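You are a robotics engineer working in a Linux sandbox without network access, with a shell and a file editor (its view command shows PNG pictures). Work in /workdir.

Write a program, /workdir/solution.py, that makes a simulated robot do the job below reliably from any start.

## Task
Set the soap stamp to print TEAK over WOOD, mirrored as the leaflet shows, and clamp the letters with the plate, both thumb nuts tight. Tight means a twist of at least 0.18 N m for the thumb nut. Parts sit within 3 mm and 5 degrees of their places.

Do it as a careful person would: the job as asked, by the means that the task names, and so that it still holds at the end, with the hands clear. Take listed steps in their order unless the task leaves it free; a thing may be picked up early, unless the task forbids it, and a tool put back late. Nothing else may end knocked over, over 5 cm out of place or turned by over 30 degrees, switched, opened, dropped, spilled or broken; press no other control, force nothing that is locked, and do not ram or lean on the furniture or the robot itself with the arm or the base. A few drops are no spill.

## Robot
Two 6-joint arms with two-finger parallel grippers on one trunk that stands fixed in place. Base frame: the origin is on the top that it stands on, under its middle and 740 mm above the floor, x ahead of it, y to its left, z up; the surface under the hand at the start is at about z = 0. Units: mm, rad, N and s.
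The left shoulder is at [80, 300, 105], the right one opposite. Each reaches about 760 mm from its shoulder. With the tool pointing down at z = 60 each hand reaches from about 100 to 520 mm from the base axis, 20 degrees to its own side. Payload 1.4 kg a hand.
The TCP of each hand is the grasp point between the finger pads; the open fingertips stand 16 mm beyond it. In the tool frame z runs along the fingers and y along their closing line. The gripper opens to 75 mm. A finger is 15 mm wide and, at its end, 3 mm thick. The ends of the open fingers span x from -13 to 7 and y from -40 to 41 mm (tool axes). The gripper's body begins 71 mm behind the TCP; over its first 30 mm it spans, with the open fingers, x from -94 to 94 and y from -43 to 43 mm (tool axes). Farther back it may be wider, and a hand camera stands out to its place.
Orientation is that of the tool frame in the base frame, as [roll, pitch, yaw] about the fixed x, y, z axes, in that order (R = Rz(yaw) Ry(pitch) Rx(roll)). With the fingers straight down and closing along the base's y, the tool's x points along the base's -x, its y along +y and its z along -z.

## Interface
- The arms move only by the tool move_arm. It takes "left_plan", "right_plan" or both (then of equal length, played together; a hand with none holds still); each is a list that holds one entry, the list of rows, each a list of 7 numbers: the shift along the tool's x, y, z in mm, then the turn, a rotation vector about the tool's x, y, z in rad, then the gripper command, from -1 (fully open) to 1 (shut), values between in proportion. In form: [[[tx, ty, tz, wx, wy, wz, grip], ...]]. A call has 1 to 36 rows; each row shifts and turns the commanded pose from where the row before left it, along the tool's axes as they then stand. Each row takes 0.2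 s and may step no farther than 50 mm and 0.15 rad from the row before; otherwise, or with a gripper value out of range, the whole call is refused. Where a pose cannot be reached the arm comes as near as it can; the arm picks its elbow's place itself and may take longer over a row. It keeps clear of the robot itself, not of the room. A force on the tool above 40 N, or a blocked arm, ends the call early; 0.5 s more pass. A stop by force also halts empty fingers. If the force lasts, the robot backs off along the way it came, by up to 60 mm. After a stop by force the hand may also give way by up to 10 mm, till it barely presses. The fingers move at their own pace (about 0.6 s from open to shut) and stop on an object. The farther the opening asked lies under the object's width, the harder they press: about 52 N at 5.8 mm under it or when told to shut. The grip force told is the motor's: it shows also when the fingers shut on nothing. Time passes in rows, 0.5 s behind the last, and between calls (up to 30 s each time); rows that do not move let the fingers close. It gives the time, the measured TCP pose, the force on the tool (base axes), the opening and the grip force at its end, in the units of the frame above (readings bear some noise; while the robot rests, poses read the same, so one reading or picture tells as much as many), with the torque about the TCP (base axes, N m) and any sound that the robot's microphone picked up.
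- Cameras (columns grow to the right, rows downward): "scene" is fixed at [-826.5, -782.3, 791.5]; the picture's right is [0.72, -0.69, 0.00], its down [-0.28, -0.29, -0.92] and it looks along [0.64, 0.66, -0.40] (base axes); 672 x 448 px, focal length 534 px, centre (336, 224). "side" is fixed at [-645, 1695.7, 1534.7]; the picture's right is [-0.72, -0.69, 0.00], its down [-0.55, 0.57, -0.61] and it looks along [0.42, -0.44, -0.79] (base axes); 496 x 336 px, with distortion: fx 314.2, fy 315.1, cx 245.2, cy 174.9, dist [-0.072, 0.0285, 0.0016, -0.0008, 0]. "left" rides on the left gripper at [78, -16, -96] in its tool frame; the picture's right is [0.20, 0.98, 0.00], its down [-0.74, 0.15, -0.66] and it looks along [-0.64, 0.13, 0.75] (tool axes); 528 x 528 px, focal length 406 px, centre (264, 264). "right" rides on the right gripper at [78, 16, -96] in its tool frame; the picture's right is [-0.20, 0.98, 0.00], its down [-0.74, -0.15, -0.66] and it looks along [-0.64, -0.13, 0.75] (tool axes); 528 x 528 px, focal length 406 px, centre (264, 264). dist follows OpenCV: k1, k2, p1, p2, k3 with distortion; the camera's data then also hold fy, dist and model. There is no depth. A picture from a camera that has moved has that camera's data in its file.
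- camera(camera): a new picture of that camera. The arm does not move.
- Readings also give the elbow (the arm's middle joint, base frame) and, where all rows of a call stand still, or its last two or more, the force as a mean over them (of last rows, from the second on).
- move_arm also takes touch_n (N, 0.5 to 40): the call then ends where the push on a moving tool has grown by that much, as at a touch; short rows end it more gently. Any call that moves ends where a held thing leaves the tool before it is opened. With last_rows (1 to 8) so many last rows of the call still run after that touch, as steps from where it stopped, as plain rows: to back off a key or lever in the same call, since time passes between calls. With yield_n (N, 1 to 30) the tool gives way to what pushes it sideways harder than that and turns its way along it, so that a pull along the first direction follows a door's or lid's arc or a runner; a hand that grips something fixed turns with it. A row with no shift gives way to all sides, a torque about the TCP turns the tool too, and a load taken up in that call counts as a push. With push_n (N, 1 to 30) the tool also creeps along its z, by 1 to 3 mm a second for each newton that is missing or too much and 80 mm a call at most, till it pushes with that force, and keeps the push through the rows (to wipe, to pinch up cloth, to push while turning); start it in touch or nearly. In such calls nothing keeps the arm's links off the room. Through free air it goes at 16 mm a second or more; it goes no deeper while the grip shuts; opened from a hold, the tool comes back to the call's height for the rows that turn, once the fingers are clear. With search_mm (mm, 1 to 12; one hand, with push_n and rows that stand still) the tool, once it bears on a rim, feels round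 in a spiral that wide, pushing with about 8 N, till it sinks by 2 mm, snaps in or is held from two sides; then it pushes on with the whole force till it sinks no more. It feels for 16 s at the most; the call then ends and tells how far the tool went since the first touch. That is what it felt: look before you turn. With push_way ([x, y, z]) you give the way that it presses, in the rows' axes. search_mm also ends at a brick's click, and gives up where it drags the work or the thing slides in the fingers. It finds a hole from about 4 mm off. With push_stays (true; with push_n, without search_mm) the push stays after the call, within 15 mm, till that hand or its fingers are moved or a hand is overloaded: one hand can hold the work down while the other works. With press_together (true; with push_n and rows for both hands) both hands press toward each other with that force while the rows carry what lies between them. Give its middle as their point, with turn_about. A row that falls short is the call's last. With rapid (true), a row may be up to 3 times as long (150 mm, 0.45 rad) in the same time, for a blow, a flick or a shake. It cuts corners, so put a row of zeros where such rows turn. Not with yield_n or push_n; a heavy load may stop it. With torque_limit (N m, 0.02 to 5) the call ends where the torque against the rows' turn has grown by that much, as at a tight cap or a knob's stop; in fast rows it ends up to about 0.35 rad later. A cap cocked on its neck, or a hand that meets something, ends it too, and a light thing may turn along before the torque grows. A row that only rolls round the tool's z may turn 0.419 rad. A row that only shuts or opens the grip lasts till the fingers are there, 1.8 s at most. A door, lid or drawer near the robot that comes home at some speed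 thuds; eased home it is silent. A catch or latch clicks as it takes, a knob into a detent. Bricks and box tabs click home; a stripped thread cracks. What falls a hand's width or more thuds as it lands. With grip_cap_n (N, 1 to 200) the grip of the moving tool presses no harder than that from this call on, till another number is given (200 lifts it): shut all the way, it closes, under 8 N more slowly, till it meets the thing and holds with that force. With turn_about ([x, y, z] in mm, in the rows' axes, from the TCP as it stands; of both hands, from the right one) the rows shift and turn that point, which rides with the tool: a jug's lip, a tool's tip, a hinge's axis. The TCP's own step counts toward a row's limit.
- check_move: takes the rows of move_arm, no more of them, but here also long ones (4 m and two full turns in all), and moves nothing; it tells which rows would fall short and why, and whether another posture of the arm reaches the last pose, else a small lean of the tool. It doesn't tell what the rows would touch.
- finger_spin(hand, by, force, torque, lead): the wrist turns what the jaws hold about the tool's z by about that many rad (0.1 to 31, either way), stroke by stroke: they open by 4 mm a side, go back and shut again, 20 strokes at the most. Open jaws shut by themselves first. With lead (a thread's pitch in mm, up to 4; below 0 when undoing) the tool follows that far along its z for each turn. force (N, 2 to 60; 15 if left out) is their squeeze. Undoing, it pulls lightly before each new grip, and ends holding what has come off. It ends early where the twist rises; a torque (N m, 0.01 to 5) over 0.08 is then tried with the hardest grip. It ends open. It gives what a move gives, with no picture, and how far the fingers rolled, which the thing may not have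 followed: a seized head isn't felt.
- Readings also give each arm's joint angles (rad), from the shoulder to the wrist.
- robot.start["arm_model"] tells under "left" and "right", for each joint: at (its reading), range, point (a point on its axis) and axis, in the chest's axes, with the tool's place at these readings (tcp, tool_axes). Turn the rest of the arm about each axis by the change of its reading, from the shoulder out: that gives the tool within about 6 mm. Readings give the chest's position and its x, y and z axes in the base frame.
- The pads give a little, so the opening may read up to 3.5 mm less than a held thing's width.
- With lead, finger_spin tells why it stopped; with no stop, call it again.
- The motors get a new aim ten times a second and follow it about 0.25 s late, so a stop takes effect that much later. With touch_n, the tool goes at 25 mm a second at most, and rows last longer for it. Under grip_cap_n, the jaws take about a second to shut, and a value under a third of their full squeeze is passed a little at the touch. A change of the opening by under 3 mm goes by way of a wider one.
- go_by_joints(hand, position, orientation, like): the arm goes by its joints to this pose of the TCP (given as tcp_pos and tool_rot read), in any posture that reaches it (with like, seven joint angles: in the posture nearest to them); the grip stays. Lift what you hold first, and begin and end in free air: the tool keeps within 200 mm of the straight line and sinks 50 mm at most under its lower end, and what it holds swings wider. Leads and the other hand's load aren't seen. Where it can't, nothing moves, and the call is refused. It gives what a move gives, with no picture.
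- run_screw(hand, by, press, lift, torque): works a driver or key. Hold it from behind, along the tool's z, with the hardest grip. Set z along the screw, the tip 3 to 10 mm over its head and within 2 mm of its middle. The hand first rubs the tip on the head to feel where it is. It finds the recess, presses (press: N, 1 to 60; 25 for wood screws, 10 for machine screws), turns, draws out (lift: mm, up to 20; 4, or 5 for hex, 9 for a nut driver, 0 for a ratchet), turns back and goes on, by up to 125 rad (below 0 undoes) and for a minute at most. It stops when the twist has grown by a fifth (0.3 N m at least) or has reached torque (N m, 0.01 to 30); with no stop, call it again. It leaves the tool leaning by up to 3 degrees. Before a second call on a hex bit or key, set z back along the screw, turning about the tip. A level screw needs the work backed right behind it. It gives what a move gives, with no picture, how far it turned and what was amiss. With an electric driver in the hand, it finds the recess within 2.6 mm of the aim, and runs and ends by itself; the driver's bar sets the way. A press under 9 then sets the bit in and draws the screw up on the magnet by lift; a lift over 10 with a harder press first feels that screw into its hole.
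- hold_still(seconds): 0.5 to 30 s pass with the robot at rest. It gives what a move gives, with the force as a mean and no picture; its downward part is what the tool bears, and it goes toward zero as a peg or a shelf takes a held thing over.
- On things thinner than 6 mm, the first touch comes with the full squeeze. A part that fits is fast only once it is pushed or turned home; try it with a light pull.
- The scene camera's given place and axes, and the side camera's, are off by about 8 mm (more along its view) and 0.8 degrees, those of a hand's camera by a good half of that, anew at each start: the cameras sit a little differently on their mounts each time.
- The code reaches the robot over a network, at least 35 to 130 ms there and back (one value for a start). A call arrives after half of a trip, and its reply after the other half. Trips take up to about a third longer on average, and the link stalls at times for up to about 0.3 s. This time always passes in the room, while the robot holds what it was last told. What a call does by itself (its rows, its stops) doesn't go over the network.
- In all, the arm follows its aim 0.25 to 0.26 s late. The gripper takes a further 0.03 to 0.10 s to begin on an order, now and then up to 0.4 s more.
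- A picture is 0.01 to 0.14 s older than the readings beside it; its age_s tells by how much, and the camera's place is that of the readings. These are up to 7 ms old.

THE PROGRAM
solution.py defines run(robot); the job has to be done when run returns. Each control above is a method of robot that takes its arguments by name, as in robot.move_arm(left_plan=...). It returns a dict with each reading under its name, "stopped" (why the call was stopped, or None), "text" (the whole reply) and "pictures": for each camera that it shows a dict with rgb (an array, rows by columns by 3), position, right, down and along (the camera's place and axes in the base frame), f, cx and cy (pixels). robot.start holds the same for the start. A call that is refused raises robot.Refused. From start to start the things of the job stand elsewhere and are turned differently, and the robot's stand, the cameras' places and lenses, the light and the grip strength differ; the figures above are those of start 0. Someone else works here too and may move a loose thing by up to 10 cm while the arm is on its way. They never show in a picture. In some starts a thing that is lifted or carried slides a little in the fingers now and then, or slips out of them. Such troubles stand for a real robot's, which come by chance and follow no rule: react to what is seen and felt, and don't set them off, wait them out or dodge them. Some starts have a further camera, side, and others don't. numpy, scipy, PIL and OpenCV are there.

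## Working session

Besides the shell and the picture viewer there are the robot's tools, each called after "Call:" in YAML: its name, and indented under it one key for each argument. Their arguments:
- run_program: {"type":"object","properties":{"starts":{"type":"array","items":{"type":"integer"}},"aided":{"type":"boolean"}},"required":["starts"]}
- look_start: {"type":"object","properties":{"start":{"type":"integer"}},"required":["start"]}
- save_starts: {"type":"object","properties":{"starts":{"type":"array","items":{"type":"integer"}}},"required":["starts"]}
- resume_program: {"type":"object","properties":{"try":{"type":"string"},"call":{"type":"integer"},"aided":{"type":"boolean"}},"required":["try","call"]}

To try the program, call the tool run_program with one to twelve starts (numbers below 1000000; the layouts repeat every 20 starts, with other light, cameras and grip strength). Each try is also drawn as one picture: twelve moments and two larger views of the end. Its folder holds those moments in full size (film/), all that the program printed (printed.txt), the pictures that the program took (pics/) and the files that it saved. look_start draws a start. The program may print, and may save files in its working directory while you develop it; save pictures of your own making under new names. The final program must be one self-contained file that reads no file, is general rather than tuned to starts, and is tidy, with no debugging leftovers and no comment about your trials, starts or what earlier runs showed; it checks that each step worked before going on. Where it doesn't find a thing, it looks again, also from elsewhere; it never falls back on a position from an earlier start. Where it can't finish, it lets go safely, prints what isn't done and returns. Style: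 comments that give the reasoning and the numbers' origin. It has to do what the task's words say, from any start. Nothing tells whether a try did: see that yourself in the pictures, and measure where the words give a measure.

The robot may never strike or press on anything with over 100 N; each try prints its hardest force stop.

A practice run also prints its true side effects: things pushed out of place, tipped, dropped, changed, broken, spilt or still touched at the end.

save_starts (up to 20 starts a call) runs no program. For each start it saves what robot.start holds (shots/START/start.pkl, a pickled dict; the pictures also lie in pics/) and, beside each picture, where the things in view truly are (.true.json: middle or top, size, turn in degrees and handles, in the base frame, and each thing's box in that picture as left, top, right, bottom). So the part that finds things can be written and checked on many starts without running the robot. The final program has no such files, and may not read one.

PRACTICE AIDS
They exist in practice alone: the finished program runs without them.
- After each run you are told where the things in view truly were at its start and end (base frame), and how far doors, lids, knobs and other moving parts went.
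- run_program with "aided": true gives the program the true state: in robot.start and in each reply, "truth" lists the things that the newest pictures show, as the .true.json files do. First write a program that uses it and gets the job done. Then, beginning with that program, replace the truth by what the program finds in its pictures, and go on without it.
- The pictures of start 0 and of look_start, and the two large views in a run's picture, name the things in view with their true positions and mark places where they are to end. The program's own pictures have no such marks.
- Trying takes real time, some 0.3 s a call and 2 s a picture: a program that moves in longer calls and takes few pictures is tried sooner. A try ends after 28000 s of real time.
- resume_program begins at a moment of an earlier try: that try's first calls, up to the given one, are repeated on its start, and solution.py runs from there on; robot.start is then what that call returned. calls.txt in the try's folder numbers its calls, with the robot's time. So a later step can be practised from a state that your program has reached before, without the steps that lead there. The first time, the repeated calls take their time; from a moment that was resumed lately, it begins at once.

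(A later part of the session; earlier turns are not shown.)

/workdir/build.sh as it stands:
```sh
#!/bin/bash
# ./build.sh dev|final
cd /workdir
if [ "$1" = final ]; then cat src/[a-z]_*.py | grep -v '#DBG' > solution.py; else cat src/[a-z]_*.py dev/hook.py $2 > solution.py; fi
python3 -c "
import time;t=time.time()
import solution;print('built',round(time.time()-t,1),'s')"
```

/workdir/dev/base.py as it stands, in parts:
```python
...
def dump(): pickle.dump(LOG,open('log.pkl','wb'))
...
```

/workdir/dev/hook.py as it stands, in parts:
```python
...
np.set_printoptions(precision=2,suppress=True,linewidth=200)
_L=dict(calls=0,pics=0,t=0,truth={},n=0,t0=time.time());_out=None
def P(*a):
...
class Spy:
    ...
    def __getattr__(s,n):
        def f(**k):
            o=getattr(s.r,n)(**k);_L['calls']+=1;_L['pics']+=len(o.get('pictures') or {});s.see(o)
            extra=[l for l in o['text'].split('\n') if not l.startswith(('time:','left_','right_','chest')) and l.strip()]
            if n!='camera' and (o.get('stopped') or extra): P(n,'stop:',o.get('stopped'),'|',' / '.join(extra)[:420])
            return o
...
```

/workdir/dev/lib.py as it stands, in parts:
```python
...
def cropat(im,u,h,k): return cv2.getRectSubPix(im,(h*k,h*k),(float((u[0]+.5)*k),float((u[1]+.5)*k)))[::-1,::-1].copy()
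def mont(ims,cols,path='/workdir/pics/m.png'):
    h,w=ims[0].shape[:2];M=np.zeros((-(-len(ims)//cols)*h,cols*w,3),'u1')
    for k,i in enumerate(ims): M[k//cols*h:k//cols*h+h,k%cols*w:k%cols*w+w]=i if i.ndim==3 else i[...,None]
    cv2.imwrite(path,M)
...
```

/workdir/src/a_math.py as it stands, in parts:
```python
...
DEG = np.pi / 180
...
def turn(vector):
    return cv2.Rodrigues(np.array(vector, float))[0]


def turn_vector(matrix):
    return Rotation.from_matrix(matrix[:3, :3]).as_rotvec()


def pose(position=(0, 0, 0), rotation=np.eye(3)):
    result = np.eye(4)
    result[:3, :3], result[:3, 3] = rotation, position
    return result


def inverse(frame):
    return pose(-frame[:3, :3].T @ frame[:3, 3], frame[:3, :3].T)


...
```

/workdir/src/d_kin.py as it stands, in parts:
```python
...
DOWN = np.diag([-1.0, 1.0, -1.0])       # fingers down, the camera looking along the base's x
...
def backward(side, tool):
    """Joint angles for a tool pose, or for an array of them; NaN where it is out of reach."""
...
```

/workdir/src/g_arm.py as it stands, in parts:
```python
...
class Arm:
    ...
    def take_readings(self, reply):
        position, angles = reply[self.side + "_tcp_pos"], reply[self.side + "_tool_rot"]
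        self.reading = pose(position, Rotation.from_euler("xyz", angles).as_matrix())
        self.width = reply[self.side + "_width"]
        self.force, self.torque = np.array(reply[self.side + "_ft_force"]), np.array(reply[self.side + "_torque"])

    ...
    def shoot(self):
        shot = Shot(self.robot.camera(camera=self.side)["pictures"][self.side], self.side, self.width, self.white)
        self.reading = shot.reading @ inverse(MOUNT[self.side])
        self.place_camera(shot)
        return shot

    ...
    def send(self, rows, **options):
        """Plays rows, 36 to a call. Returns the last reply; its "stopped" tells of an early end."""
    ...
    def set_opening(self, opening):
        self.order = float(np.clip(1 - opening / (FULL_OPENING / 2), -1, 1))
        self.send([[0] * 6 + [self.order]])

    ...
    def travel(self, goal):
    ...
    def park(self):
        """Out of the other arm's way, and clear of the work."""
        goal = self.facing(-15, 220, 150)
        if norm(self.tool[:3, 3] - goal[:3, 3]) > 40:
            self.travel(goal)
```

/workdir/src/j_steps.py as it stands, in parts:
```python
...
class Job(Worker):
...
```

```bash
cd /workdir; ls runs/007_start1 | head -20; wc -l runs/007_start*/log.txt; cut -c1-260 runs/007_start4/log.txt | head -120
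```

```text
calls.txt
film
film.png
log.txt
o017_calib.jpg
o018_calib.jpg
o019_calib.jpg
o020_calib.jpg
o021_calib.jpg
o022_calib.jpg
o023_calib.jpg
o024_calib.jpg
o025_calib.jpg
o026_calib.jpg
o285_hold.jpg
o286_hold.jpg
o286_holder.jpg
o287_hold.jpg
o287_holder.jpg
o288_hold.jpg
  1135 runs/007_start1/log.txt
   744 runs/007_start4/log.txt
  1879 total
[c2 p1 t3] move_arm stop: None | right joints allow a turn about the tool's z of: [2.094, -2.094]
[c4 p2 t6] move_arm stop: None | right joints allow a turn about the tool's z of: [2.094, -2.094]
[c6 p3 t8] move_arm stop: None | right joints allow a turn about the tool's z of: [2.094, -2.094]
[c8 p4 t11] move_arm stop: None | right joints allow a turn about the tool's z of: [1.571, -1.571]
[c10 p5 t15] move_arm stop: None | right joints allow a turn about the tool's z of: [1.571, -1.571]
[c12 p6 t18] move_arm stop: None | right joints allow a turn about the tool's z of: [2.094, -2.094]
[c14 p7 t20] move_arm stop: None | right joints allow a turn about the tool's z of: [2.094, -2.094]
[c17 p9 t24] move_arm stop: None | left joints allow a turn about the tool's z of: [2.094, -2.094]
[c19 p10 t26] move_arm stop: None | left joints allow a turn about the tool's z of: [2.094, -2.094]
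[c21 p11 t29] move_arm stop: None | left joints allow a turn about the tool's z of: [2.094, -2.094]
[c23 p12 t32] move_arm stop: None | left joints allow a turn about the tool's z of: [1.571, -1.571]
[c25 p13 t35] move_arm stop: None | left joints allow a turn about the tool's z of: [1.571, -1.571]
[c27 p14 t38] move_arm stop: None | left joints allow a turn about the tool's z of: [2.094, -2.094]
[c29 p15 t41] move_arm stop: None | left joints allow a turn about the tool's z of: [2.094, -2.094]
[c31 p16 t43] move_arm stop: None | right joints allow a turn about the tool's z of: [2.094, -2.094]
[c32 p16 t49] move_arm stop: None | left joints allow a turn about the tool's z of: [0.349, -3.84]
[c33 p17 t49]   fit calib 0.90 168 [0. 0. 0.] [0. 0. 0.]
[c34 p17 t57] move_arm stop: None | left joints allow a turn about the tool's z of: [3.665, -0.524]
[c35 p18 t57]   fit calib 0.98 186 [0. 0. 0.] [0. 0. 0.]
[c36 p18 t63] move_arm stop: None | left joints allow a turn about the tool's z of: [1.745, -2.443]
[c37 p19 t63]   fit calib 0.99 225 [0. 0. 0.] [0. 0. 0.]
[c38 p19 t67] move_arm stop: None | left joints allow a turn about the tool's z of: [2.443, -1.745]
[c39 p20 t67]   fit calib 0.98 257 [0. 0. 0.] [0. 0. 0.]
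[c40 p20 t72] move_arm stop: None | left joints allow a turn about the tool's z of: [0.524, -3.665]
[c41 p21 t72]   fit calib 0.98 197 [0. 0. 0.] [0. 0. 0.]
[c41 p21 t72] calib rms 0.79 [405.23  73.13] -90.47 [0. 0. 0. 0. 0. 0. 0. 0. 0.] [-0.  -0.1  0.4 -2.   1.4  1.3  1.2 -1.  -2.4]
[c42 p21 t77] move_arm stop: None | left joints allow a turn about the tool's z of: [2.094, -2.269]
[c43 p21 t84] move_arm stop: None | right joints allow a turn about the tool's z of: [0.698, -0.175]
[c44 p22 t84]   fit calib 0.99 205 [0. 0. 0.] [0. 0. 0.]
[c45 p22 t92] move_arm stop: None | right joints allow a turn about the tool's z of: [0.175, -4.014]
[c46 p22 t93] move_arm stop: None | right joints allow a turn about the tool's z of: [0.175, -4.014]
[c47 p23 t93]   fit calib 0.92 183 [0. 0. 0.] [0. 0. 0.]
[c48 p23 t97] move_arm stop: None | right joints allow a turn about the tool's z of: [1.396, -2.793]
[c49 p24 t97]   fit calib 0.98 284 [0. 0. 0.] [0. 0. 0.]
[c50 p24 t103] move_arm stop: None | right joints allow a turn about the tool's z of: [2.967, -1.047]
[c51 p25 t103]   fit calib 0.96 192 [0. 0. 0.] [0. 0. 0.]
[c52 p25 t106] move_arm stop: None | right joints allow a turn about the tool's z of: [1.92, -2.269]
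[c53 p26 t106]   fit calib 0.96 271 [0. 0. 0.] [0. 0. 0.]
[c53 p26 t106] calib rms 0.89 [402.33  66.67] -90.73 [-0.5  0.3 -0.3  0.1  0.6 -0.6  2.2  0.1 -1.3] [ 0.9 -0.   0.1 -1.9  1.4  2.   1.3 -0.6 -1.6]
[c53 p26 t106]   steel None 0.00 w0.0 [287.  68.  22.] yaw -91 tilt 0 | true  pl d=[ 5.3 -1.9 -0.5] yaw -90.0 tilt 0
[c53 p26 t106]   brass A 0.39 w4.4 [ 363. -288.   24.] yaw -49 tilt 1 | true  a  d=[-0.1 -4.7 -1.5] yaw -49.0 tilt 0
[c53 p26 t106]   brass N 0.37 w4.1 [ 453. -211.   24.] yaw 90 tilt 0 | true  n  d=[ 0.7 -6.3 -2.4] yaw -90.0 tilt 0
[c53 p26 t106]   brass D 0.15 w3.8 [ 414. -232.   23.] yaw -171 tilt 0 | true  d  d=[ 0.6 -5.4 -2.7] yaw -170.0 tilt 0
[c53 p26 t106]   brass T 0.35 w3.9 [ 289. -170.   26.] yaw 76 tilt 0 | true  t  d=[ 0.4 -3.3 -0.1] yaw 76.0 tilt 0
[c53 p26 t106]   brass E 0.21 w2.8 [229.  27.  23.] yaw -61 tilt 1 | true  e  d=[ 4.4 -1.8 -2.5] yaw -62.0 tilt 0
[c53 p26 t106]   brass I 0.25 w4.8 [395. 343.  23.] yaw 90 tilt 1 | true  i  d=[ 8.5 -1.8 -3.2] yaw 90.0 tilt 0
[c53 p26 t106]   brass L 0.30 w4.7 [459. 287.  24.] yaw -91 tilt 0 | true  l  d=[ 6.8 -2.9 -1.6] yaw -90.0 tilt 0
[c53 p26 t106]   brass K 0.27 w4.1 [354. 287.  24.] yaw -58 tilt 0 | true  k  d=[ 6.6 -2.6 -2.2] yaw -56.0 tilt 0
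[c53 p26 t106]   red None 0.00 w3.4 [300. 285.  17.] yaw 6 tilt 1 | true nut d=[ 6.4 -1.9  0.2] yaw 36.0 tilt 0
[c53 p26 t106]   red None 0.00 w3.2 [476. 158.  17.] yaw -7 tilt 0 | true nut d=[ 6.  -4.3  0.1] yaw -9.0 tilt 0
[c53 p26 t106]   brass O 0.09 w4.8 [464.  25.  24.] yaw 87 tilt 0 | true  o  d=[ 5.2 -4.2 -1.8] yaw -93.0 tilt 0
[c53 p26 t106]   brass W 0.17 w2.7 [483. 419.  24.] yaw -54 tilt 2 | true  w  d=[ 6.3 -5.9 -1.5] yaw -52.0 tilt 0
[c53 p26 t106]   brass O 0.07 w3.4 [497. -18.  25.] yaw -143 tilt 1 | true  o  d=[ 3.6 -4.5 -1.2] yaw 37.0 tilt 0
[c53 p26 t106] PLAN brass T 0.35 w3.9 [ 289. -170.   26.] yaw 76 tilt 0 | true  t  d=[ 0.4 -3.3 -0.1] yaw 76.0 tilt 0
[c53 p26 t106]      right relay grip [-1.5  0.  36. ] z [ 0.  0. -1.] joints [ 36.   8. 115.  58.  90. -39.] cpu 13
[c54 p26 t120] move_arm stop: None | right joints allow a turn about the tool's z of: [2.967, -1.396]
[c55 p26 t121] move_arm stop: None | right joints allow a turn about the tool's z of: [2.967, -1.396]
[c56 p27 t121]   take T 0.12 s0.88 d198 [-0.33 -2.21 -1.33] [ 0.38 -0.48 -2.18] | true  t  d=[ 2.6 -4.4 -1.4] yaw 76.0 tilt 0
[c57 p27 t123] move_arm stop: None | right joints allow a turn about the tool's z of: [2.967, -1.396]
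[c58 p27 t124] move_arm stop: None | right joints allow a turn about the tool's z of: [2.967, -1.396]
[c59 p28 t124]   take T 0.03 s0.99 d187 [ 0.17 -0.09  0.02] [-0.43 -0.23 -0.17] | true  t  d=[ 2.6 -4.2 -1.4] yaw 76.0 tilt 0
[c60 p28 t126] move_arm stop: None | right joints allow a turn about the tool's z of: [2.967, -1.396]
[c61 p29 t126]   take T 0.09 s0.85 d164 [0.34 0.62 0.21] [ 0.25 -0.15  0.38] | true  t  d=[ 2.1 -3.8 -1.2] yaw 76.0 tilt 0
[c62 p29 t128] move_arm stop: None | right joints allow a turn about the tool's z of: [2.967, -1.396]
[c63 p29 t129] move_arm stop: None | right joints allow a turn about the tool's z of: [2.967, -1.396]
[c64 p29 t130] move_arm stop: None | right joints allow a turn about the tool's z of: [2.967, -1.396]
[c64 p29 t130]   grip w 13.3 miss [-2.19  0.73  1.57] [-0.28  0.15 -0.22] f [ 0.  -0.6 -0.2]
[c65 p29 t132] move_arm stop: None | right joints allow a turn about the tool's z of: [2.967, -1.396]
[c66 p30 t132]   fit hold 0.63 66 [ 0.05 -0.1  -0.42] [0.41 1.43 1.  ]
[c67 p30 t139] move_arm stop: None | right joints allow a turn about the tool's z of: [0.175, -4.014]
[c68 p31 t139]   fit hold 0.61 78 [-0.18  0.2   0.3 ] [ 0.35 -0.8   1.64]
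[c69 p31 t141] move_arm stop: None | right joints allow a turn about the tool's z of: [0.175, -4.014]
[c70 p31 t143] move_arm stop: stopped in row 7 (right hand): the force on the tool changed by as much as was asked; the commanded pose now lies on the row's line, as far along as the tool got | right joints allow a turn about the tool's z of: [0.175, -4.014] /
[c70 p31 t143]   down at [319. -27.  45.] dz -0.48 f [-1.6 -0.2 -0.1]
[c71 p31 t144] move_arm stop: None | right joints allow a turn about the tool's z of: [0.175, -4.014]
[c72 p31 t146] move_arm stop: None | right joints allow a turn about the tool's z of: [0.175, -4.014]
[c72 p31 t146] PLAN brass T 0.35 w2.0 [321. -30.  25.] yaw -58 tilt 0 | true  t  d=[ 3.7 -3.3 -0.9] yaw -59.0 tilt 0
[c72 p31 t146]      left direct grip [-3.   0.  35.7] z [ 0.14  0.   -0.99] joints [51. 37. 73. 64. 88. -8.] cpu 14
[c73 p31 t150] move_arm stop: None | right joints allow a turn about the tool's z of: [2.094, -2.094]
[c74 p31 t154] move_arm stop: None | left joints allow a turn about the tool's z of: [1.92, -2.269]
[c75 p31 t155] move_arm stop: None | left joints allow a turn about the tool's z of: [1.92, -2.269]
[c76 p32 t155]   take T 0.17 s0.89 d181 [-0.08 -0.19 -0.11] [-0.93 -0.85 -1.37] | true  t  d=[ 3.6 -3.  -1. ] yaw -59.0 tilt 0
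[c77 p32 t156] move_arm stop: None | left joints allow a turn about the tool's z of: [1.92, -2.269]
[c78 p32 t158] move_arm stop: None | left joints allow a turn about the tool's z of: [1.92, -2.269]
[c79 p33 t158]   take T 0.14 s0.88 d171 [0.07 1.97 0.25] [0.49 0.01 0.36] | true  t  d=[ 5.2 -2.1 -0.8] yaw -59.0 tilt 0
[c80 p33 t160] move_arm stop: None | left joints allow a turn about the tool's z of: [1.92, -2.269]
[c81 p34 t160]   take T 0.08 s0.81 d151 [-0.16 -0.22 -0.38] [-0.42 -0.24 -0.43] | true  t  d=[ 5.  -2.  -1.2] yaw -59.0 tilt 0
[c82 p34 t162] move_arm stop: None | left joints allow a turn about the tool's z of: [1.92, -2.269]
[c83 p34 t163] move_arm stop: None | left joints allow a turn about the tool's z of: [1.92, -2.269]
[c84 p34 t164] move_arm stop: None | left joints allow a turn about the tool's z of: [1.92, -2.269]
[c84 p34 t164]   grip w 13.1 miss [-0.83  0.81  0.4 ] [0.12 0.08 0.2 ] f [ 0.3 -0.9  0.2]
[c85 p34 t165] move_arm stop: None | left joints allow a turn about the tool's z of: [1.92, -2.269]
[c86 p35 t165]   fit hold 0.64 82 [ 0.3  -0.49 -0.2 ] [ 0.1   2.12 -0.02]
[c87 p35 t169] move_arm stop: None | left joints allow a turn about the tool's z of: [1.047, -3.142]
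[c88 p36 t169]   fit hold 0.64 75 [ 0.03 -0.05  0.18] [ 0.29 -0.93  0.04]
[c88 p36 t169]   fit holder 0.99 143 [-0.29 -0.22  0.63] [-0.06  0.06 -0.09]
[c88 p36 t169] over [-5.13 -1.45  8.99] [ 0.44 -0.67  0.08]
[c89 p36 t170] move_arm stop: None | left joints allow a turn about the tool's z of: [1.047, -3.142]
[c90 p37 t170]   fit hold 0.65 76 [-0.44  0.28  0.26] [0.75 0.32 0.67]
[c90 p37 t170]   fit holder 0.98 138 [ 0.48  0.06 -0.14] [-0.1   0.01 -0.05]
[c90 p37 t170] over [-1.43  1.39  0.47] [ 0.91 -0.11  0.66]
[c91 p37 t172] move_arm stop: None | left joints allow a turn about the tool's z of: [1.047, -3.142]
[c92 p38 t172]   fit hold 0.66 62 [-0.11  0.02  0.15] [ 0.37 -0.09  0.31]
[c92 p38 t172]   fit holder 0.98 138 [ 0.07 -0.1  -0.28] [-0.05 -0.01 -0.04]
[c92 p38 t172] over [-1.39 -0.21 -0.16] [0.84 0.2  0.47]
[c93 p38 t173] move_arm stop: None | left joints allow a turn about the tool's z of: [1.047, -3.142]
[c94 p39 t173]   fit hold 0.60 67 [ 0.14 -0.02 -0.17] [-0.38  0.11  0.41]
[c94 p39 t173]   fit holder 0.99 140 [-0.5   0.27  0.07] [-0.06  0.02  0.08]
[c94 p39 t173] over [ 0.8  -0.4  -0.56] [-0.33  0.25  0.37]
[c95 p39 t174] move_arm stop: None | left joints allow a turn about the tool's z of: [1.047, -3.142]
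[c96 p40 t174]   fit hold 0.63 74 [-0.23 -0.38  0.2 ] [-0.58 -0.01 -0.71]
[c96 p40 t174]   fit holder 0.99 143 [-0.68  0.48  0.57] [ 0.09 -0.07  0.17]
[c96 p40 t174] over [ 0.67 -2.24 -1.02] [-1.3   0.15 -0.88]
[c97 p40 t175] move_arm stop: None | left joints allow a turn about the tool's z of: [1.047, -3.142]
[c98 p40 t178] move_arm stop: None | left joints allow a turn about the tool's z of: [1.047, -3.142]
[c98 p40 t178] down 8.46 [-1.  -0.2 -1.1] None time: 177.6
left_tcp_pos: [416.7, 49.3, 49.8]
left_tool_rot: [-3.091, 0.167, 1.538]
left_ft_force: [-1.0, -0.2, -1.1]
left_torque: [-0.01, 0.0, -0.02]
```

```bash
cd /workdir; python3 - <<'E'
p='dev/hook.py';s=open(p).read()
s=s.replace("and l.strip()]","and l.strip() and 'joints allow' not in l]")
s=s.replace("            o=getattr(s.r,n)(**k);","            if _L['pics']>MAXPICS: raise SystemExit('budget')\n            o=getattr(s.r,n)(**k);")
s=s.replace("_out=None","_out=None;MAXPICS=260")
open(p,'w').write(s)
E
f(){ grep -v "^left_\|^right_\|^chest" $1 | sed 's/ *|* *[a-z]* joints allow a turn[^]]*] *\/* *//' | grep -v "stop: None$" | cut -c1-$2; }; f runs/007_start4/log.txt 200 | grep -v "fit hold\|  take\|calib\|grip w" | sed -n '15,200p' | sed 's/ time: .*//' | head -150
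```

```text
[c53 p26 t106] PLAN brass T 0.35 w3.9 [ 289. -170.   26.] yaw 76 tilt 0 | true  t  d=[ 0.4 -3.3 -0.1] yaw 76.0 tilt 0
[c53 p26 t106]      right relay grip [-1.5  0.  36. ] z [ 0.  0. -1.] joints [ 36.   8. 115.  58.  90. -39.] cpu 13
[c70 p31 t143] move_arm stop: stopped in row 7 (right hand): the force on the tool changed by as much as was asked; the commanded pose now lies on the row's line, as far along as the tool gotstopped i
[c70 p31 t143]   down at [319. -27.  45.] dz -0.48 f [-1.6 -0.2 -0.1]
[c72 p31 t146] PLAN brass T 0.35 w2.0 [321. -30.  25.] yaw -58 tilt 0 | true  t  d=[ 3.7 -3.3 -0.9] yaw -59.0 tilt 0
[c72 p31 t146]      left direct grip [-3.   0.  35.7] z [ 0.14  0.   -0.99] joints [51. 37. 73. 64. 88. -8.] cpu 14
[c88 p36 t169] over [-5.13 -1.45  8.99] [ 0.44 -0.67  0.08]
[c90 p37 t170] over [-1.43  1.39  0.47] [ 0.91 -0.11  0.66]
[c92 p38 t172] over [-1.39 -0.21 -0.16] [0.84 0.2  0.47]
[c94 p39 t173] over [ 0.8  -0.4  -0.56] [-0.33  0.25  0.37]
[c96 p40 t174] over [ 0.67 -2.24 -1.02] [-1.3   0.15 -0.88]
[c98 p40 t178] down 8.46 [-1.  -0.2 -1.1] None
[c99 p41 t178] in [ 0.36 -0.5  -2.28] [-1.2  -0.42 -0.55] [-1.  -0.2 -1.1]
[c101 p41 t180] PLAN brass E 0.21 w2.8 [229.  27.  23.] yaw -61 tilt 1 | true  e  d=[ 4.4 -1.8 -2.5] yaw -62.0 tilt 0
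[c101 p41 t180]      left direct grip [-3.   0.  35.7] z [ 0.14  0.   -0.99] joints [ 57.  15. 106.  52.  88.  -5.] cpu 16
[c116 p46 t199] over [-6.   -2.18  9.79] [ 0.5  -1.24 -0.18]
[c118 p47 t200] over [ 0.48 -1.5  -0.44] [-0.17  0.05 -0.24]
[c120 p48 t202] over [2.   0.5  0.23] [ 0.25 -0.08 -0.08]
[c122 p49 t203] over [-0.87 -1.43 -2.64] [-0.29  1.4   0.04]
[c124 p50 t204] over [-0.45  1.43  1.09] [ 0.26 -0.75  0.45]
[c126 p50 t207] move_arm stop: stopped in row 5 (left hand): the force on the tool changed by as much as was asked; the commanded pose now lies on the row's line, as far along as the tool gotstopped i
[c126 p50 t207] down 0.11 [-1.9  1.1 -0.7] stopped in row 5 (left hand): the force on the tool changed by as much as was asked; the commanded pose now lies on the row's line, as far along as the tool 
[c127 p50 t224] move_arm stop: Nonethe left tool went since the first touch: [-0.1, -1.3, -3.9]
[c127 p50 t224] search 5.73 [-2.   2.3  9.4] None
[c128 p51 t224] in [1.75 0.6  2.58] [-0.58 -3.83 -0.47] [-2.   2.3  9.4]
[c130 p51 t228] PLAN brass A 0.39 w4.4 [ 363. -288.   24.] yaw -49 tilt 1 | true  a  d=[-0.1 -4.7 -1.5] yaw -49.0 tilt 0
[c130 p51 t228]      right relay grip [-1.5  0.  36. ] z [ 0.  0. -1.] joints [ -3.  16. 105.  60.  89.  46.] cpu 19
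[c148 p56 t255] move_arm stop: stopped in row 5 (right hand): the force on the tool changed by as much as was asked; the commanded pose now lies on the row's line, as far along as the tool gotstopped 
[c148 p56 t255]   down at [319. -29.  44.] dz 1.95 f [ 0.  -1.   0.5]
[c150 p56 t258] PLAN brass A 0.23 w2.0 [320. -29.  25.] yaw -45 tilt 0 | true  a  d=[ 1.9 -1.9 -0.9] yaw -44.0 tilt 0
[c150 p56 t258]      left direct grip [-3.   0.  35.7] z [ 0.14  0.   -0.99] joints [50. 37. 74. 64. 90.  4.] cpu 20
[c171 p63 t287] over [-2.11  6.42  5.16] [1.33 0.6  0.54]
[c173 p64 t288] over [-1.89  6.66  4.6 ] [0.95 0.43 1.38]
[c175 p65 t289] over [-1.69  6.88  4.28] [1.54 0.37 0.54]
[c177 p66 t290] over [-1.6   6.92  4.21] [1.43 0.36 0.51]
[c179 p67 t292] over [-1.3   7.02  3.91] [1.61 0.48 0.47]
[c181 p67 t294] move_arm stop: stopped in row 4 (left hand): the force on the tool changed by as much as was asked; the commanded pose now lies on the row's line, as far along as the tool gotstopped i
[c181 p67 t294] down -8.19 [-1.7  1.6  1.2] stopped in row 4 (left hand): the force on the tool changed by as much as was asked; the commanded pose now lies on the row's line, as far along as the tool
[c182 p67 t311] move_arm stop: Nonethe left tool went since the first touch: [0.2, -1.2, 0.0]
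[c182 p67 t311] search -7.22 [ 1.5  0.5 11.4] None
[c183 p68 t311] in [-2.01  6.92 12.66] [1.58 1.91 1.14] [ 1.5  0.5 11.4]
[c185 p68 t314] PLAN brass K 0.27 w4.1 [354. 287.  24.] yaw -58 tilt 0 | true  k  d=[ 6.6 -2.6 -2.2] yaw -56.0 tilt 0
[c185 p68 t314]      left direct grip [-4.6  0.  36. ] z [ 0.28 -0.   -0.96] joints [-16.  -0. 129.  49.  73. 105.] cpu 23
[c191 p70 t327] SETBACK it is not where it was
[c191 p70 t327] PLAN brass K 0.27 w0.0 [354. 287.  24.] yaw -58 tilt 0 | true  k  d=[ 6.6 -2.6 -2.2] yaw -56.0 tilt 0
[c191 p70 t327]      left direct grip [-1.5  0.  36. ] z [ 0.  0. -1.] joints [  8.  14. 108.  60.  89. -51.] cpu 24
[c206 p75 t349] over [-4.28  0.68  9.8 ] [ 0.04 -0.32  0.86]
[c208 p76 t351] over [-3.74  0.39  2.42] [-0.41 -0.18  0.41]
[c210 p77 t352] over [-4.04  0.81  2.67] [0.87 1.35 0.46]
[c212 p78 t353] over [-1.23  0.51  2.15] [-0.05  0.8   0.42]
[c214 p79 t354] over [-1.28 -0.64  1.79] [-0.36  0.26 -0.42]
[c216 p79 t357] move_arm stop: stopped in row 2 (left hand): the force on the tool changed by as much as was asked; the commanded pose now lies on the row's line, as far along as the tool gotstopped i
[c216 p79 t357] down -4.33 [-0.7  1.   0. ] stopped in row 2 (left hand): the force on the tool changed by as much as was asked; the commanded pose now lies on the row's line, as far along as the tool
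[c217 p79 t374] move_arm stop: Nonethe left tool went since the first touch: [0.6, 0.0, -2.2]
[c217 p79 t374] search -0.34 [-3.1  1.5  7.5] None
[c218 p80 t374] in [-3.04  2.39  7.9 ] [1.36 1.31 1.69] [-3.1  1.5  7.5]
[c220 p80 t377] PLAN brass W 0.17 w2.7 [483. 419.  24.] yaw -54 tilt 2 | true  w  d=[ 6.3 -5.9 -1.5] yaw -52.0 tilt 0
[c220 p80 t377]      left direct grip [-3.   0.  35.7] z [ 0.14  0.   -0.99] joints [-14.  39.  71.  68.  82. -69.] cpu 27
[c236 p86 t398] over [-5.66 -1.67  7.49] [ 0.01 -0.18 -0.42]
[c238 p87 t400] over [-1.25 -1.07  0.17] [1.34 0.53 0.45]
[c240 p88 t401] over [1.59 2.   0.2 ] [0.78 0.   0.77]
[c242 p89 t403] over [-0.52  0.35 -0.2 ] [-0.1  -0.01  0.01]
[c244 p90 t404] over [-0.15  0.2  -0.75] [-0.35  0.28 -0.17]
[c245 p90 t406] move_arm stop: stopped in row 6 (left hand): the force on the tool changed by as much as was asked; the commanded pose now lies on the row's line, as far along as the tool gotstopped i
[c245 p90 t406] down 2.32 [0.1 0.2 0.5] stopped in row 6 (left hand): the force on the tool changed by as much as was asked; the commanded pose now lies on the row's line, as far along as the tool got
[c246 p90 t423] move_arm stop: Nonethe left tool went since the first touch: [0.7, 0.0, 0.0]
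[c246 p90 t423] search 4.1 [-1.7  1.1  7.8] None
[c247 p91 t423] in [-0.22  0.38  3.09] [-0.51  0.46 -0.33] [-1.7  1.1  7.8]
[c256 p94 t444] PLAN brass O 0.13 w4.9 [464.  24.  26.] yaw 86 tilt 1 | true  o  d=[ 5.3 -4.9 -0.2] yaw -93.0 tilt 0
[c256 p94 t444]      left direct grip [ 8.8 -0.  34.4] z [-0.41  0.   -0.91] joints [ 30.  45.  61.  65.  67. -63.] cpu 30
[c266 p98 t457] SETBACK it lies otherwise than it seemed to
[c266 p98 t457] PLAN brass O 0.13 w3.8 [464.  19.  22.] yaw 175 tilt 3 | true  o  d=[  5.4 -10.   -4.2] yaw -93.0 tilt 0
[c266 p98 t457]      left direct grip [ 8.8 -0.  34.4] z [-0.41  0.   -0.91] joints [ 35.  37.  76.  46. 100.  28.] cpu 32
[c269 p99 t463] SETBACK it lies otherwise than it seemed to
[c269 p99 t463] PLAN brass O 0.13 w4.9 [464.  24.  24.] yaw 89 tilt 0 | true  o  d=[ 5.3 -4.7 -1.8] yaw -93.0 tilt 0
[c269 p99 t463]      left direct grip [ 8.8 -0.  34.4] z [-0.41  0.   -0.91] joints [ 30.  44.  63.  63.  68. -60.] cpu 33
[c288 p106 t488] over [ 4.63 -1.04  5.82] [-0.86  0.63  0.44]
[c290 p107 t489] over [-0.55 -1.45  0.17] [-0.48 -0.18  0.14]
[c292 p108 t490] over [-0.77  0.17 -1.01] [-0.06 -0.54  0.21]
[c294 p109 t492] over [-1.75 -1.06 -6.66] [-0.17 -1.76 -0.52]
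[c296 p110 t493] over [-0.84 -0.95 -5.5 ] [ 0.21 -0.41  0.57]
[c298 p110 t496] move_arm stop: stopped in row 6 (left hand): the force on the tool changed by as much as was asked; the commanded pose now lies on the row's line, as far along as the tool gotstopped 
[c298 p110 t496] down 9.56 [-0.7  0.1  0.3] stopped in row 6 (left hand): the force on the tool changed by as much as was asked; the commanded pose now lies on the row's line, as far along as the tool
[c299 p111 t496] in [-2.05 -0.85 -3.95] [ 0.35 -0.28  0.77] [-0.7  0.1  0.3]
[c315 p115 t540] move_arm stop: None | right hand out of reach, approached as far as the arm can: row 26 (row 26: the arm would meet the other arm; short by 17.0 mm and 0.052 rad) /
[c477 p183 t1002] move_arm stop: None | left hand out of reach, approached as far as the arm can: row 4 (row 4: the arm would meet the robot's body; short by 3.0 mm and 0.105 rad) /
[c508 p196 t1089] move_arm stop: None | right hand out of reach, approached as far as the arm can: row 26 (row 26: the arm would meet the other arm; short by 21.0 mm and 0.07 rad) /
[c580 p229 t1268] move_arm stop: None | left hand out of reach, approached as far as the arm can: row 22 (row 22: the arm would meet the robot's body; short by 4.0 mm and 0.087 rad) /
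[c582 p230 t1270] move_arm stop: None | left hand out of reach, approached as far as the arm can: row 2 (row 2: the arm would meet the robot's body; short by 4.0 mm and 0.035 rad) /
[c587 p233 t1280] PLAN brass O 0.13 w5.2 [497. -18.  26.] yaw 33 tilt 2 | true  o  d=[ 4.1 -5.4 -0.3] yaw 37.0 tilt 0
[c587 p233 t1280]      right direct grip [-0.3  0.  34.4] z [ 0.41  0.   -0.91] joints [33. 49. 54. 55. 89. -0.] cpu 60
[c603 p238 t1306] over [6.34 1.15 9.15] [-0.24 -0.21 -0.4 ]
[c605 p239 t1307] over [1.5  1.19 1.7 ] [-0.01 -0.57  1.01]
[c607 p240 t1308] over [ 0.54  1.16 -0.06] [ 0.03 -0.72  1.1 ]
[c609 p241 t1310] over [0.38 0.54 0.68] [-0.17 -0.56  0.06]
[c611 p242 t1311] over [-8.35  0.75 -1.58] [ 0.57 -5.81 -0.24]
[c613 p242 t1315] move_arm stop: stopped in row 3 (right hand): the force on the tool changed by as much as was asked; the commanded pose now lies on the row's line, as far along as the tool gotstoppe
[c613 p242 t1315] down -2.82 [ 0.2 -0.8 -0.6] stopped in row 3 (right hand): the force on the tool changed by as much as was asked; the commanded pose now lies on the row's line, as far along as the t
[c614 p242 t1332] move_arm stop: Nonethe right tool went since the first touch: [0.3, -0.1, -0.2]
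[c614 p242 t1332] search -0.15 [ 0.5  3.5 11.1] None
l
[c615 p243 t1332] in [-2.13  0.68  6.85] [ 0.47 -2.52  0.17] [ 0.5  3.5 11.1]
[c617 p243 t1335] PLAN brass D 0.17 w4.8 [ 414. -232.   26.] yaw -171 tilt 0 | true  d  d=[ 0.9 -5.  -0.3] yaw -170.0 tilt 0
[c617 p243 t1335]      right direct grip [ 0.3 -0.  34.4] z [-0.41  0.   -0.91] joints [ 11.  10. 113.  33.  90.   3.] cpu 63
[c625 p246 t1346] SETBACK it lies otherwise than it seemed to
[c625 p246 t1346] PLAN brass D 0.17 w4.3 [ 418. -233.   23.] yaw -82 tilt 2 | true  d  d=[ 5.1 -5.6 -3. ] yaw -170.0 tilt 0
[c625 p246 t1346]      right direct grip [ 0.3 -0.  34.4] z [-0.41  0.   -0.91] joints [  8.  21.  98.  60.  67. -90.] cpu 64
[c628 p247 t1352] SETBACK it lies otherwise than it seemed to
[c628 p247 t1352] PLAN brass D 0.17 w4.4 [ 415. -233.   25.] yaw 7 tilt 1 | true  d  d=[ 2.3 -5.9 -1.3] yaw -170.0 tilt 0
[c628 p247 t1352]      right relay grip [-1.5  0.  36. ] z [ 0.  0. -1.] joints [10. 31. 84. 65. 88.  4.] cpu 65
[c631 p248 t1358] SETBACK it lies otherwise than it seemed to
[c632 p248 t1361] END real 1575 cpu 66
```

View /workdir/runs/007_start4/o038_hold.jpg

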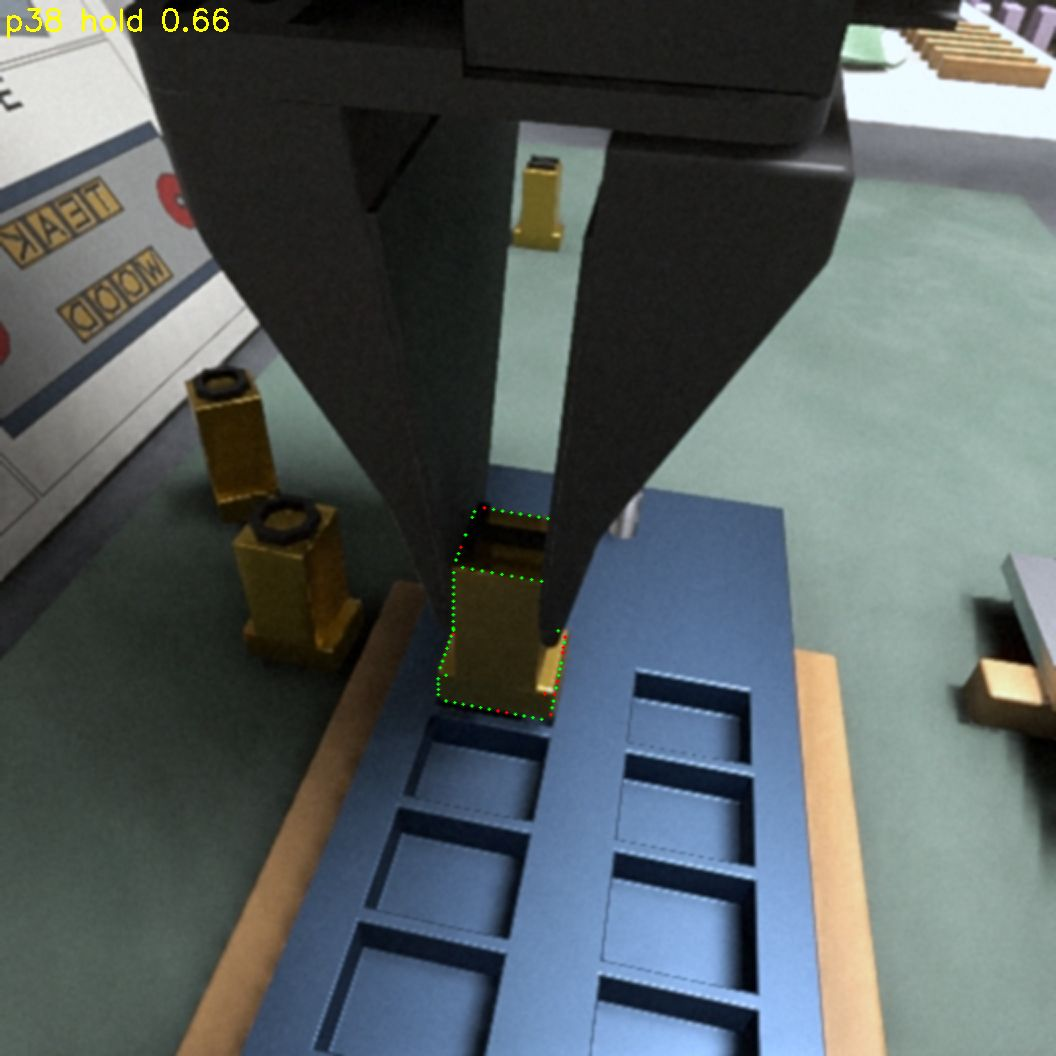

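```bash
cd /workdir; cat > dev/ov.py <<'E'
import sys,glob,cv2,numpy as np
# ov.py run  n[:tag] ... [crop=x0,y0,x1,y1] [w=400] [cols=4]
run=sys.argv[1];o=dict(a.split('=') for a in sys.argv[2:] if '=' in a);ims=[]
x0,y0,x1,y1=map(int,o.get('crop','0,0,1056,1056').split(','));w=int(o.get('w',400));cols=int(o.get('cols',4))
for a in sys.argv[2:]:
    if '=' in a: continue
    n,_,tag=a.partition(':');fs=sorted(glob.glob(f'/workdir/runs/{run}/o{int(n):03d}_{tag or "*"}.jpg'))
    for f in fs or [None]:
        if f: im=cv2.imread(f)
        else:
            P=sorted(glob.glob(f'/workdir/runs/{run}/pics/*.png'),key=lambda p:int(p.split('/')[-1].split('_')[0]));P=[p for p in P if not p.split('/')[-1].startswith('000')]
            im=cv2.resize(cv2.imread(P[int(n)-1]),(1056,1056),interpolation=cv2.INTER_CUBIC)[::-1,::-1]
        im=np.clip(255*(im/255.)**float(o.get('g',1)),0,255).astype('u1')
        im=cv2.resize(im[y0:y1,x0:x1],(w,w*(y1-y0)//(x1-x0)),interpolation=cv2.INTER_AREA);cv2.putText(im,f.split('/')[-1][:-4] if f else n,(2,14),0,.5,(0,255,255),1);ims.append(im)
h=ims[0].shape[0];cols=min(cols,len(ims));M=np.zeros((-(-len(ims)//cols)*h,cols*w,3),'u1')
for k,i in enumerate(ims): M[k//cols*h:k//cols*h+h,k%cols*w:k%cols*w+w]=i
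cv2.imwrite('/workdir/pics/m.png',M)
E
ls runs/007_start4/pics | head -8; ls runs/007_start4/pics | wc -l; head -3 runs/007_start4/calls.txt | cut -c1-300; python3 dev/ov.py 007_start4 51:hold 63:hold 63:holder 76:hold 91:hold 108:hold 109:hold 242:hold crop=300,400,750,850 g=0.7
```

```text
000_left.json
000_left.png
000_right.json
000_right.png
000_scene.json
000_scene.png
000_side.json
000_side.png
504
1 0.1 s camera
2 2.9 s move_arm
3 3.0 s camera
```

View /workdir/pics/m.png

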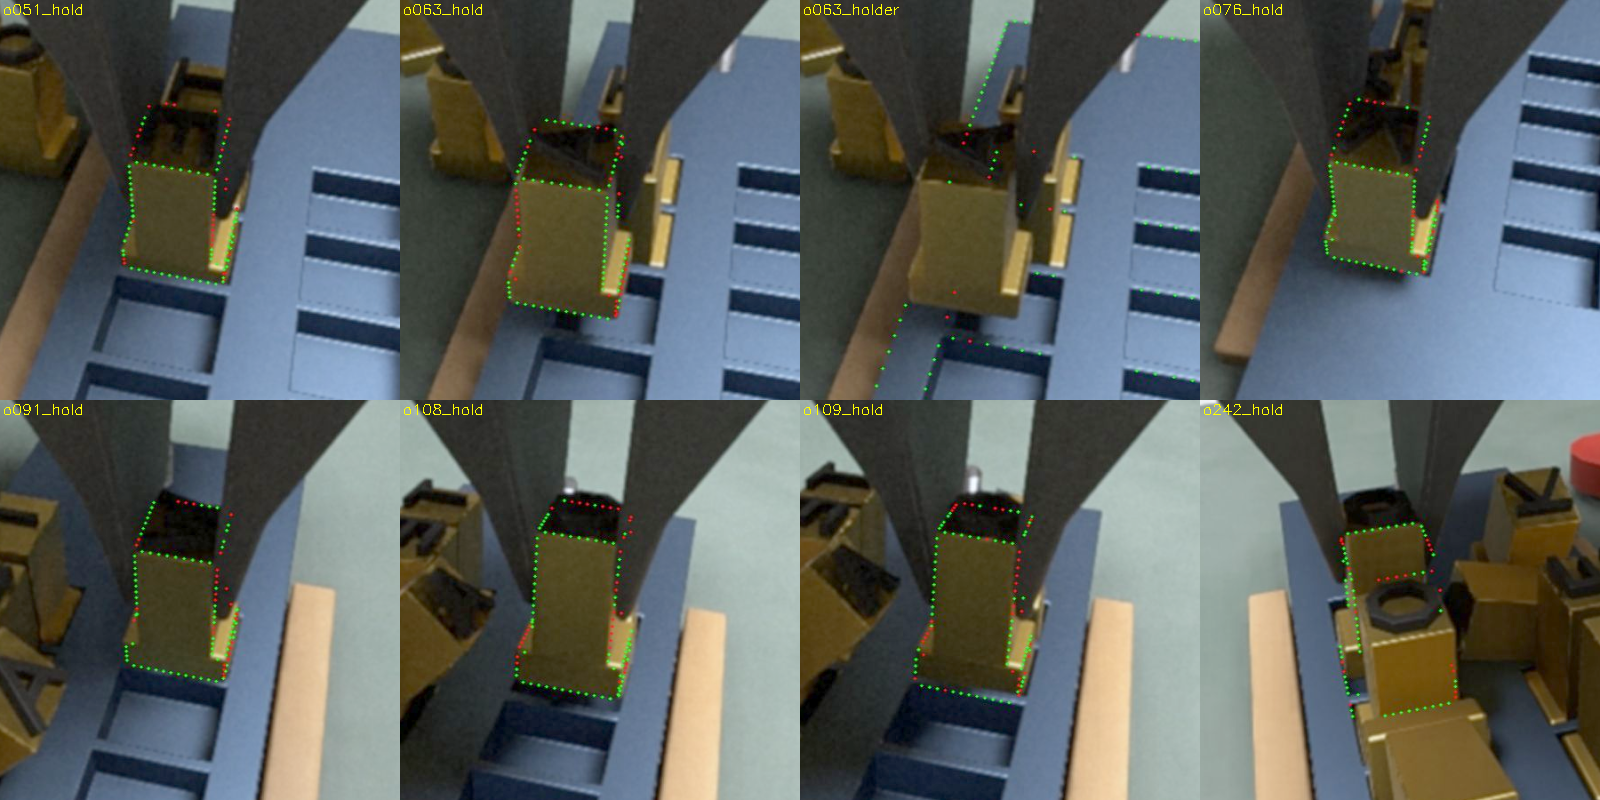

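```bash
cd /workdir; cat > dev/x1.py <<'E'
def _run(robot):
    job=Job(robot);arm=job.arms[1];job.arms[0].park()
    base=pose((400,110,95),turn(-np.pi/2*Z)@turn(-8*DEG*Y)@DOWN)
    arm.travel(base);arm.set_opening(0);LOG=[]
    def rec(tag,r):
        q=np.array(r['left_joint angles'])[[0,1,3,4,5,6]];LOG.append((tag,r['time'],arm.aim.copy(),arm.reading.copy(),q))
        P(tag,'aim',arm.aim[:3,3]-base[:3,3],'err',arm.reading[:3,3]-arm.aim[:3,3],turn_vector(arm.reading@inverse(arm.aim))/DEG,'dq',(q-backward('left',arm.aim))/DEG)
    def step(d,n=1,z=0,tag='step',**k):
        v=arm.aim[:3,:3].T@np.array(d,float)/n
        rec(tag,arm.send([[*v,0,0,0,1]]*n+[[0,0,0,0,0,0,1]]*z,**k))
    for _ in range(4): step((0,0,0),tag='zero')
    for _ in range(2):
        r=robot.hold_still(seconds=1);arm.take_readings(r);rec('hold',r)
    arm.shoot();rec('cam',r)
    for ax in(X,Y,Z):
        for s in(1,1,1,1,-1,-1,-1,-1): step(ax*s*.7,z=1)
    arm.shoot();rec('cam',r)
    for k in range(5): step(10*Z,2,tag='up');step(-10*Z,5,1,tag='down')
    for k in range(3): step(10*Z,2,tag='up');step(-10*Z,15,1,tag='downslow')
    for k in range(3): step(8*X,2,tag='side');step(-8*X,5,1,tag='back')
    for k in range(3): step(-8*X,2,tag='side');step(8*X,5,1,tag='back2')
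    pickle.dump(LOG,open('log.pkl','wb'))
E
./build.sh dev dev/x1.py
```

```text
built 0.6 s
```

Call:
run_program:
  starts: [4,1]

```text
start 4: the program ran to its end; ended at 86 s after 63 calls; force stops 0; side effects: none; picture: runs/008_start4/film.png
truly, at the start (base frame, mm): letter t block middle [289.0, -167.0, 26.0], turned 76.0 degrees; letter e block middle [225.0, 29.0, 26.0], turned -62.0 degrees; letter a block middle [363.0, -283.0, 26.0], turned -49.0 degrees; letter k block middle [347.0, 290.0, 26.0], turned -56.0 degrees; letter w block middle [477.0, 425.0, 26.0], turned -52.0 degrees; letter o block middle [459.0, 29.0, 26.0], turned -93.0 degrees; letter o block middle [493.0, -13.0, 26.0], turned 37.0 degrees; letter d block middle [413.0, -227.0, 26.0], turned -170.0 degrees; keeper plate middle [282.0, 70.0, 22.0], turned -90.0 degrees; thumb nut middle [294.0, 287.0, 17.0], turned 36.0 degrees; thumb nut middle [470.0, 162.0, 17.0], turned -9.0 degrees; letter i block middle [387.0, 345.0, 26.0], turned 90.0 degrees; letter l block middle [452.0, 290.0, 26.0], turned -90.0 degrees; letter n block middle [452.0, -205.0, 26.0], turned -90.0 degrees; type holder middle [397.0, 70.0, 24.0], turned -90.0 degrees; stamp board middle [367.0, 70.0, 10.0], turned -90.0 degrees
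truly, at the end (base frame, mm): letter t block middle [289.0, -167.0, 26.0], turned 76.0 degrees; letter e block middle [225.0, 29.0, 26.0], turned -62.0 degrees; letter a block middle [363.0, -283.0, 26.0], turned -49.0 degrees; letter k block middle [347.0, 290.0, 26.0], turned -56.0 degrees; letter w block middle [477.0, 425.0, 26.0], turned -52.0 degrees; letter o block middle [459.0, 29.0, 26.0], turned -93.0 degrees; letter o block middle [493.0, -13.0, 26.0], turned 37.0 degrees; letter d block middle [413.0, -227.0, 26.0], turned -170.0 degrees; keeper plate middle [282.0, 70.0, 22.0], turned -90.0 degrees; thumb nut middle [294.0, 287.0, 17.0], turned 36.0 degrees; thumb nut middle [470.0, 162.0, 17.0], turned -9.0 degrees; type holder middle [397.0, 70.0, 24.0], turned -90.0 degrees; stamp board middle [367.0, 70.0, 10.0], turned -90.0 degrees; letter l block middle [452.0, 290.0, 26.0], turned -90.0 degrees; leaflet middle [632.0, 70.0, 133.0], turned -90.0 degrees; letter i block middle [387.0, 345.0, 26.0], turned 90.0 degrees

start 1: the program ran to its end; ended at 81 s after 63 calls; force stops 0; side effects: none; picture: runs/008_start1/film.png
truly, at the start (base frame, mm): letter t block middle [356.0, -193.0, 26.0], turned 103.0 degrees; letter e block middle [295.0, 322.0, 26.0], turned -4.0 degrees; letter a block middle [263.0, -164.0, 26.0], turned -3.0 degrees; letter k block middle [465.0, 237.0, 26.0], turned 164.0 degrees; letter w block middle [258.0, 265.0, 26.0], turned -19.0 degrees; letter o block middle [611.0, -193.0, 17.0], turned 101.0 degrees; letter o block middle [247.0, 190.0, 26.0], turned -82.0 degrees; letter d block middle [511.0, -143.0, 26.0], turned 102.0 degrees; keeper plate middle [282.0, 70.0, 22.0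], turned -90.0 degrees; thumb nut middle [344.0, 302.0, 17.0], turned -29.0 degrees; thumb nut middle [426.0, -294.0, 17.0], turned 138.0 degrees; letter i block middle [387.0, 345.0, 26.0], turned 90.0 degrees; letter l block middle [452.0, 290.0, 26.0], turned -90.0 degrees; letter n block middle [452.0, -205.0, 26.0], turned -90.0 degrees; type holder middle [397.0, 70.0, 24.0], turned -90.0 degrees; stamp board middle [367.0, 70.0, 10.0], turned -90.0 degrees
truly, at the end (base frame, mm): letter t block middle [356.0, -193.0, 26.0], turned 103.0 degrees; letter e block middle [295.0, 322.0, 26.0], turned -4.0 degrees; letter a block middle [263.0, -164.0, 26.0], turned -3.0 degrees; letter k block middle [465.0, 237.0, 26.0], turned 164.0 degrees; letter w block middle [258.0, 265.0, 26.0], turned -19.0 degrees; letter o block middle [611.0, -193.0, 17.0], turned 101.0 degrees; letter o block middle [247.0, 190.0, 26.0], turned -82.0 degrees; letter d block middle [511.0, -143.0, 26.0], turned 102.0 degrees; keeper plate middle [282.0, 70.0, 22.0], turned -90.0 degrees; thumb nut middle [344.0, 302.0, 17.0], turned -29.0 degrees; thumb nut middle [426.0, -294.0, 17.0], turned 138.0 degrees; type holder middle [397.0, 70.0, 24.0], turned -90.0 degrees; stamp board middle [367.0, 70.0, 10.0], turned -90.0 degrees; letter l block middle [452.0, 290.0, 26.0], turned -90.0 degrees; leaflet middle [632.0, 70.0, 133.0], turned -90.0 degrees; letter i block middle [387.0, 345.0, 26.0], turned 90.0 degrees
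```

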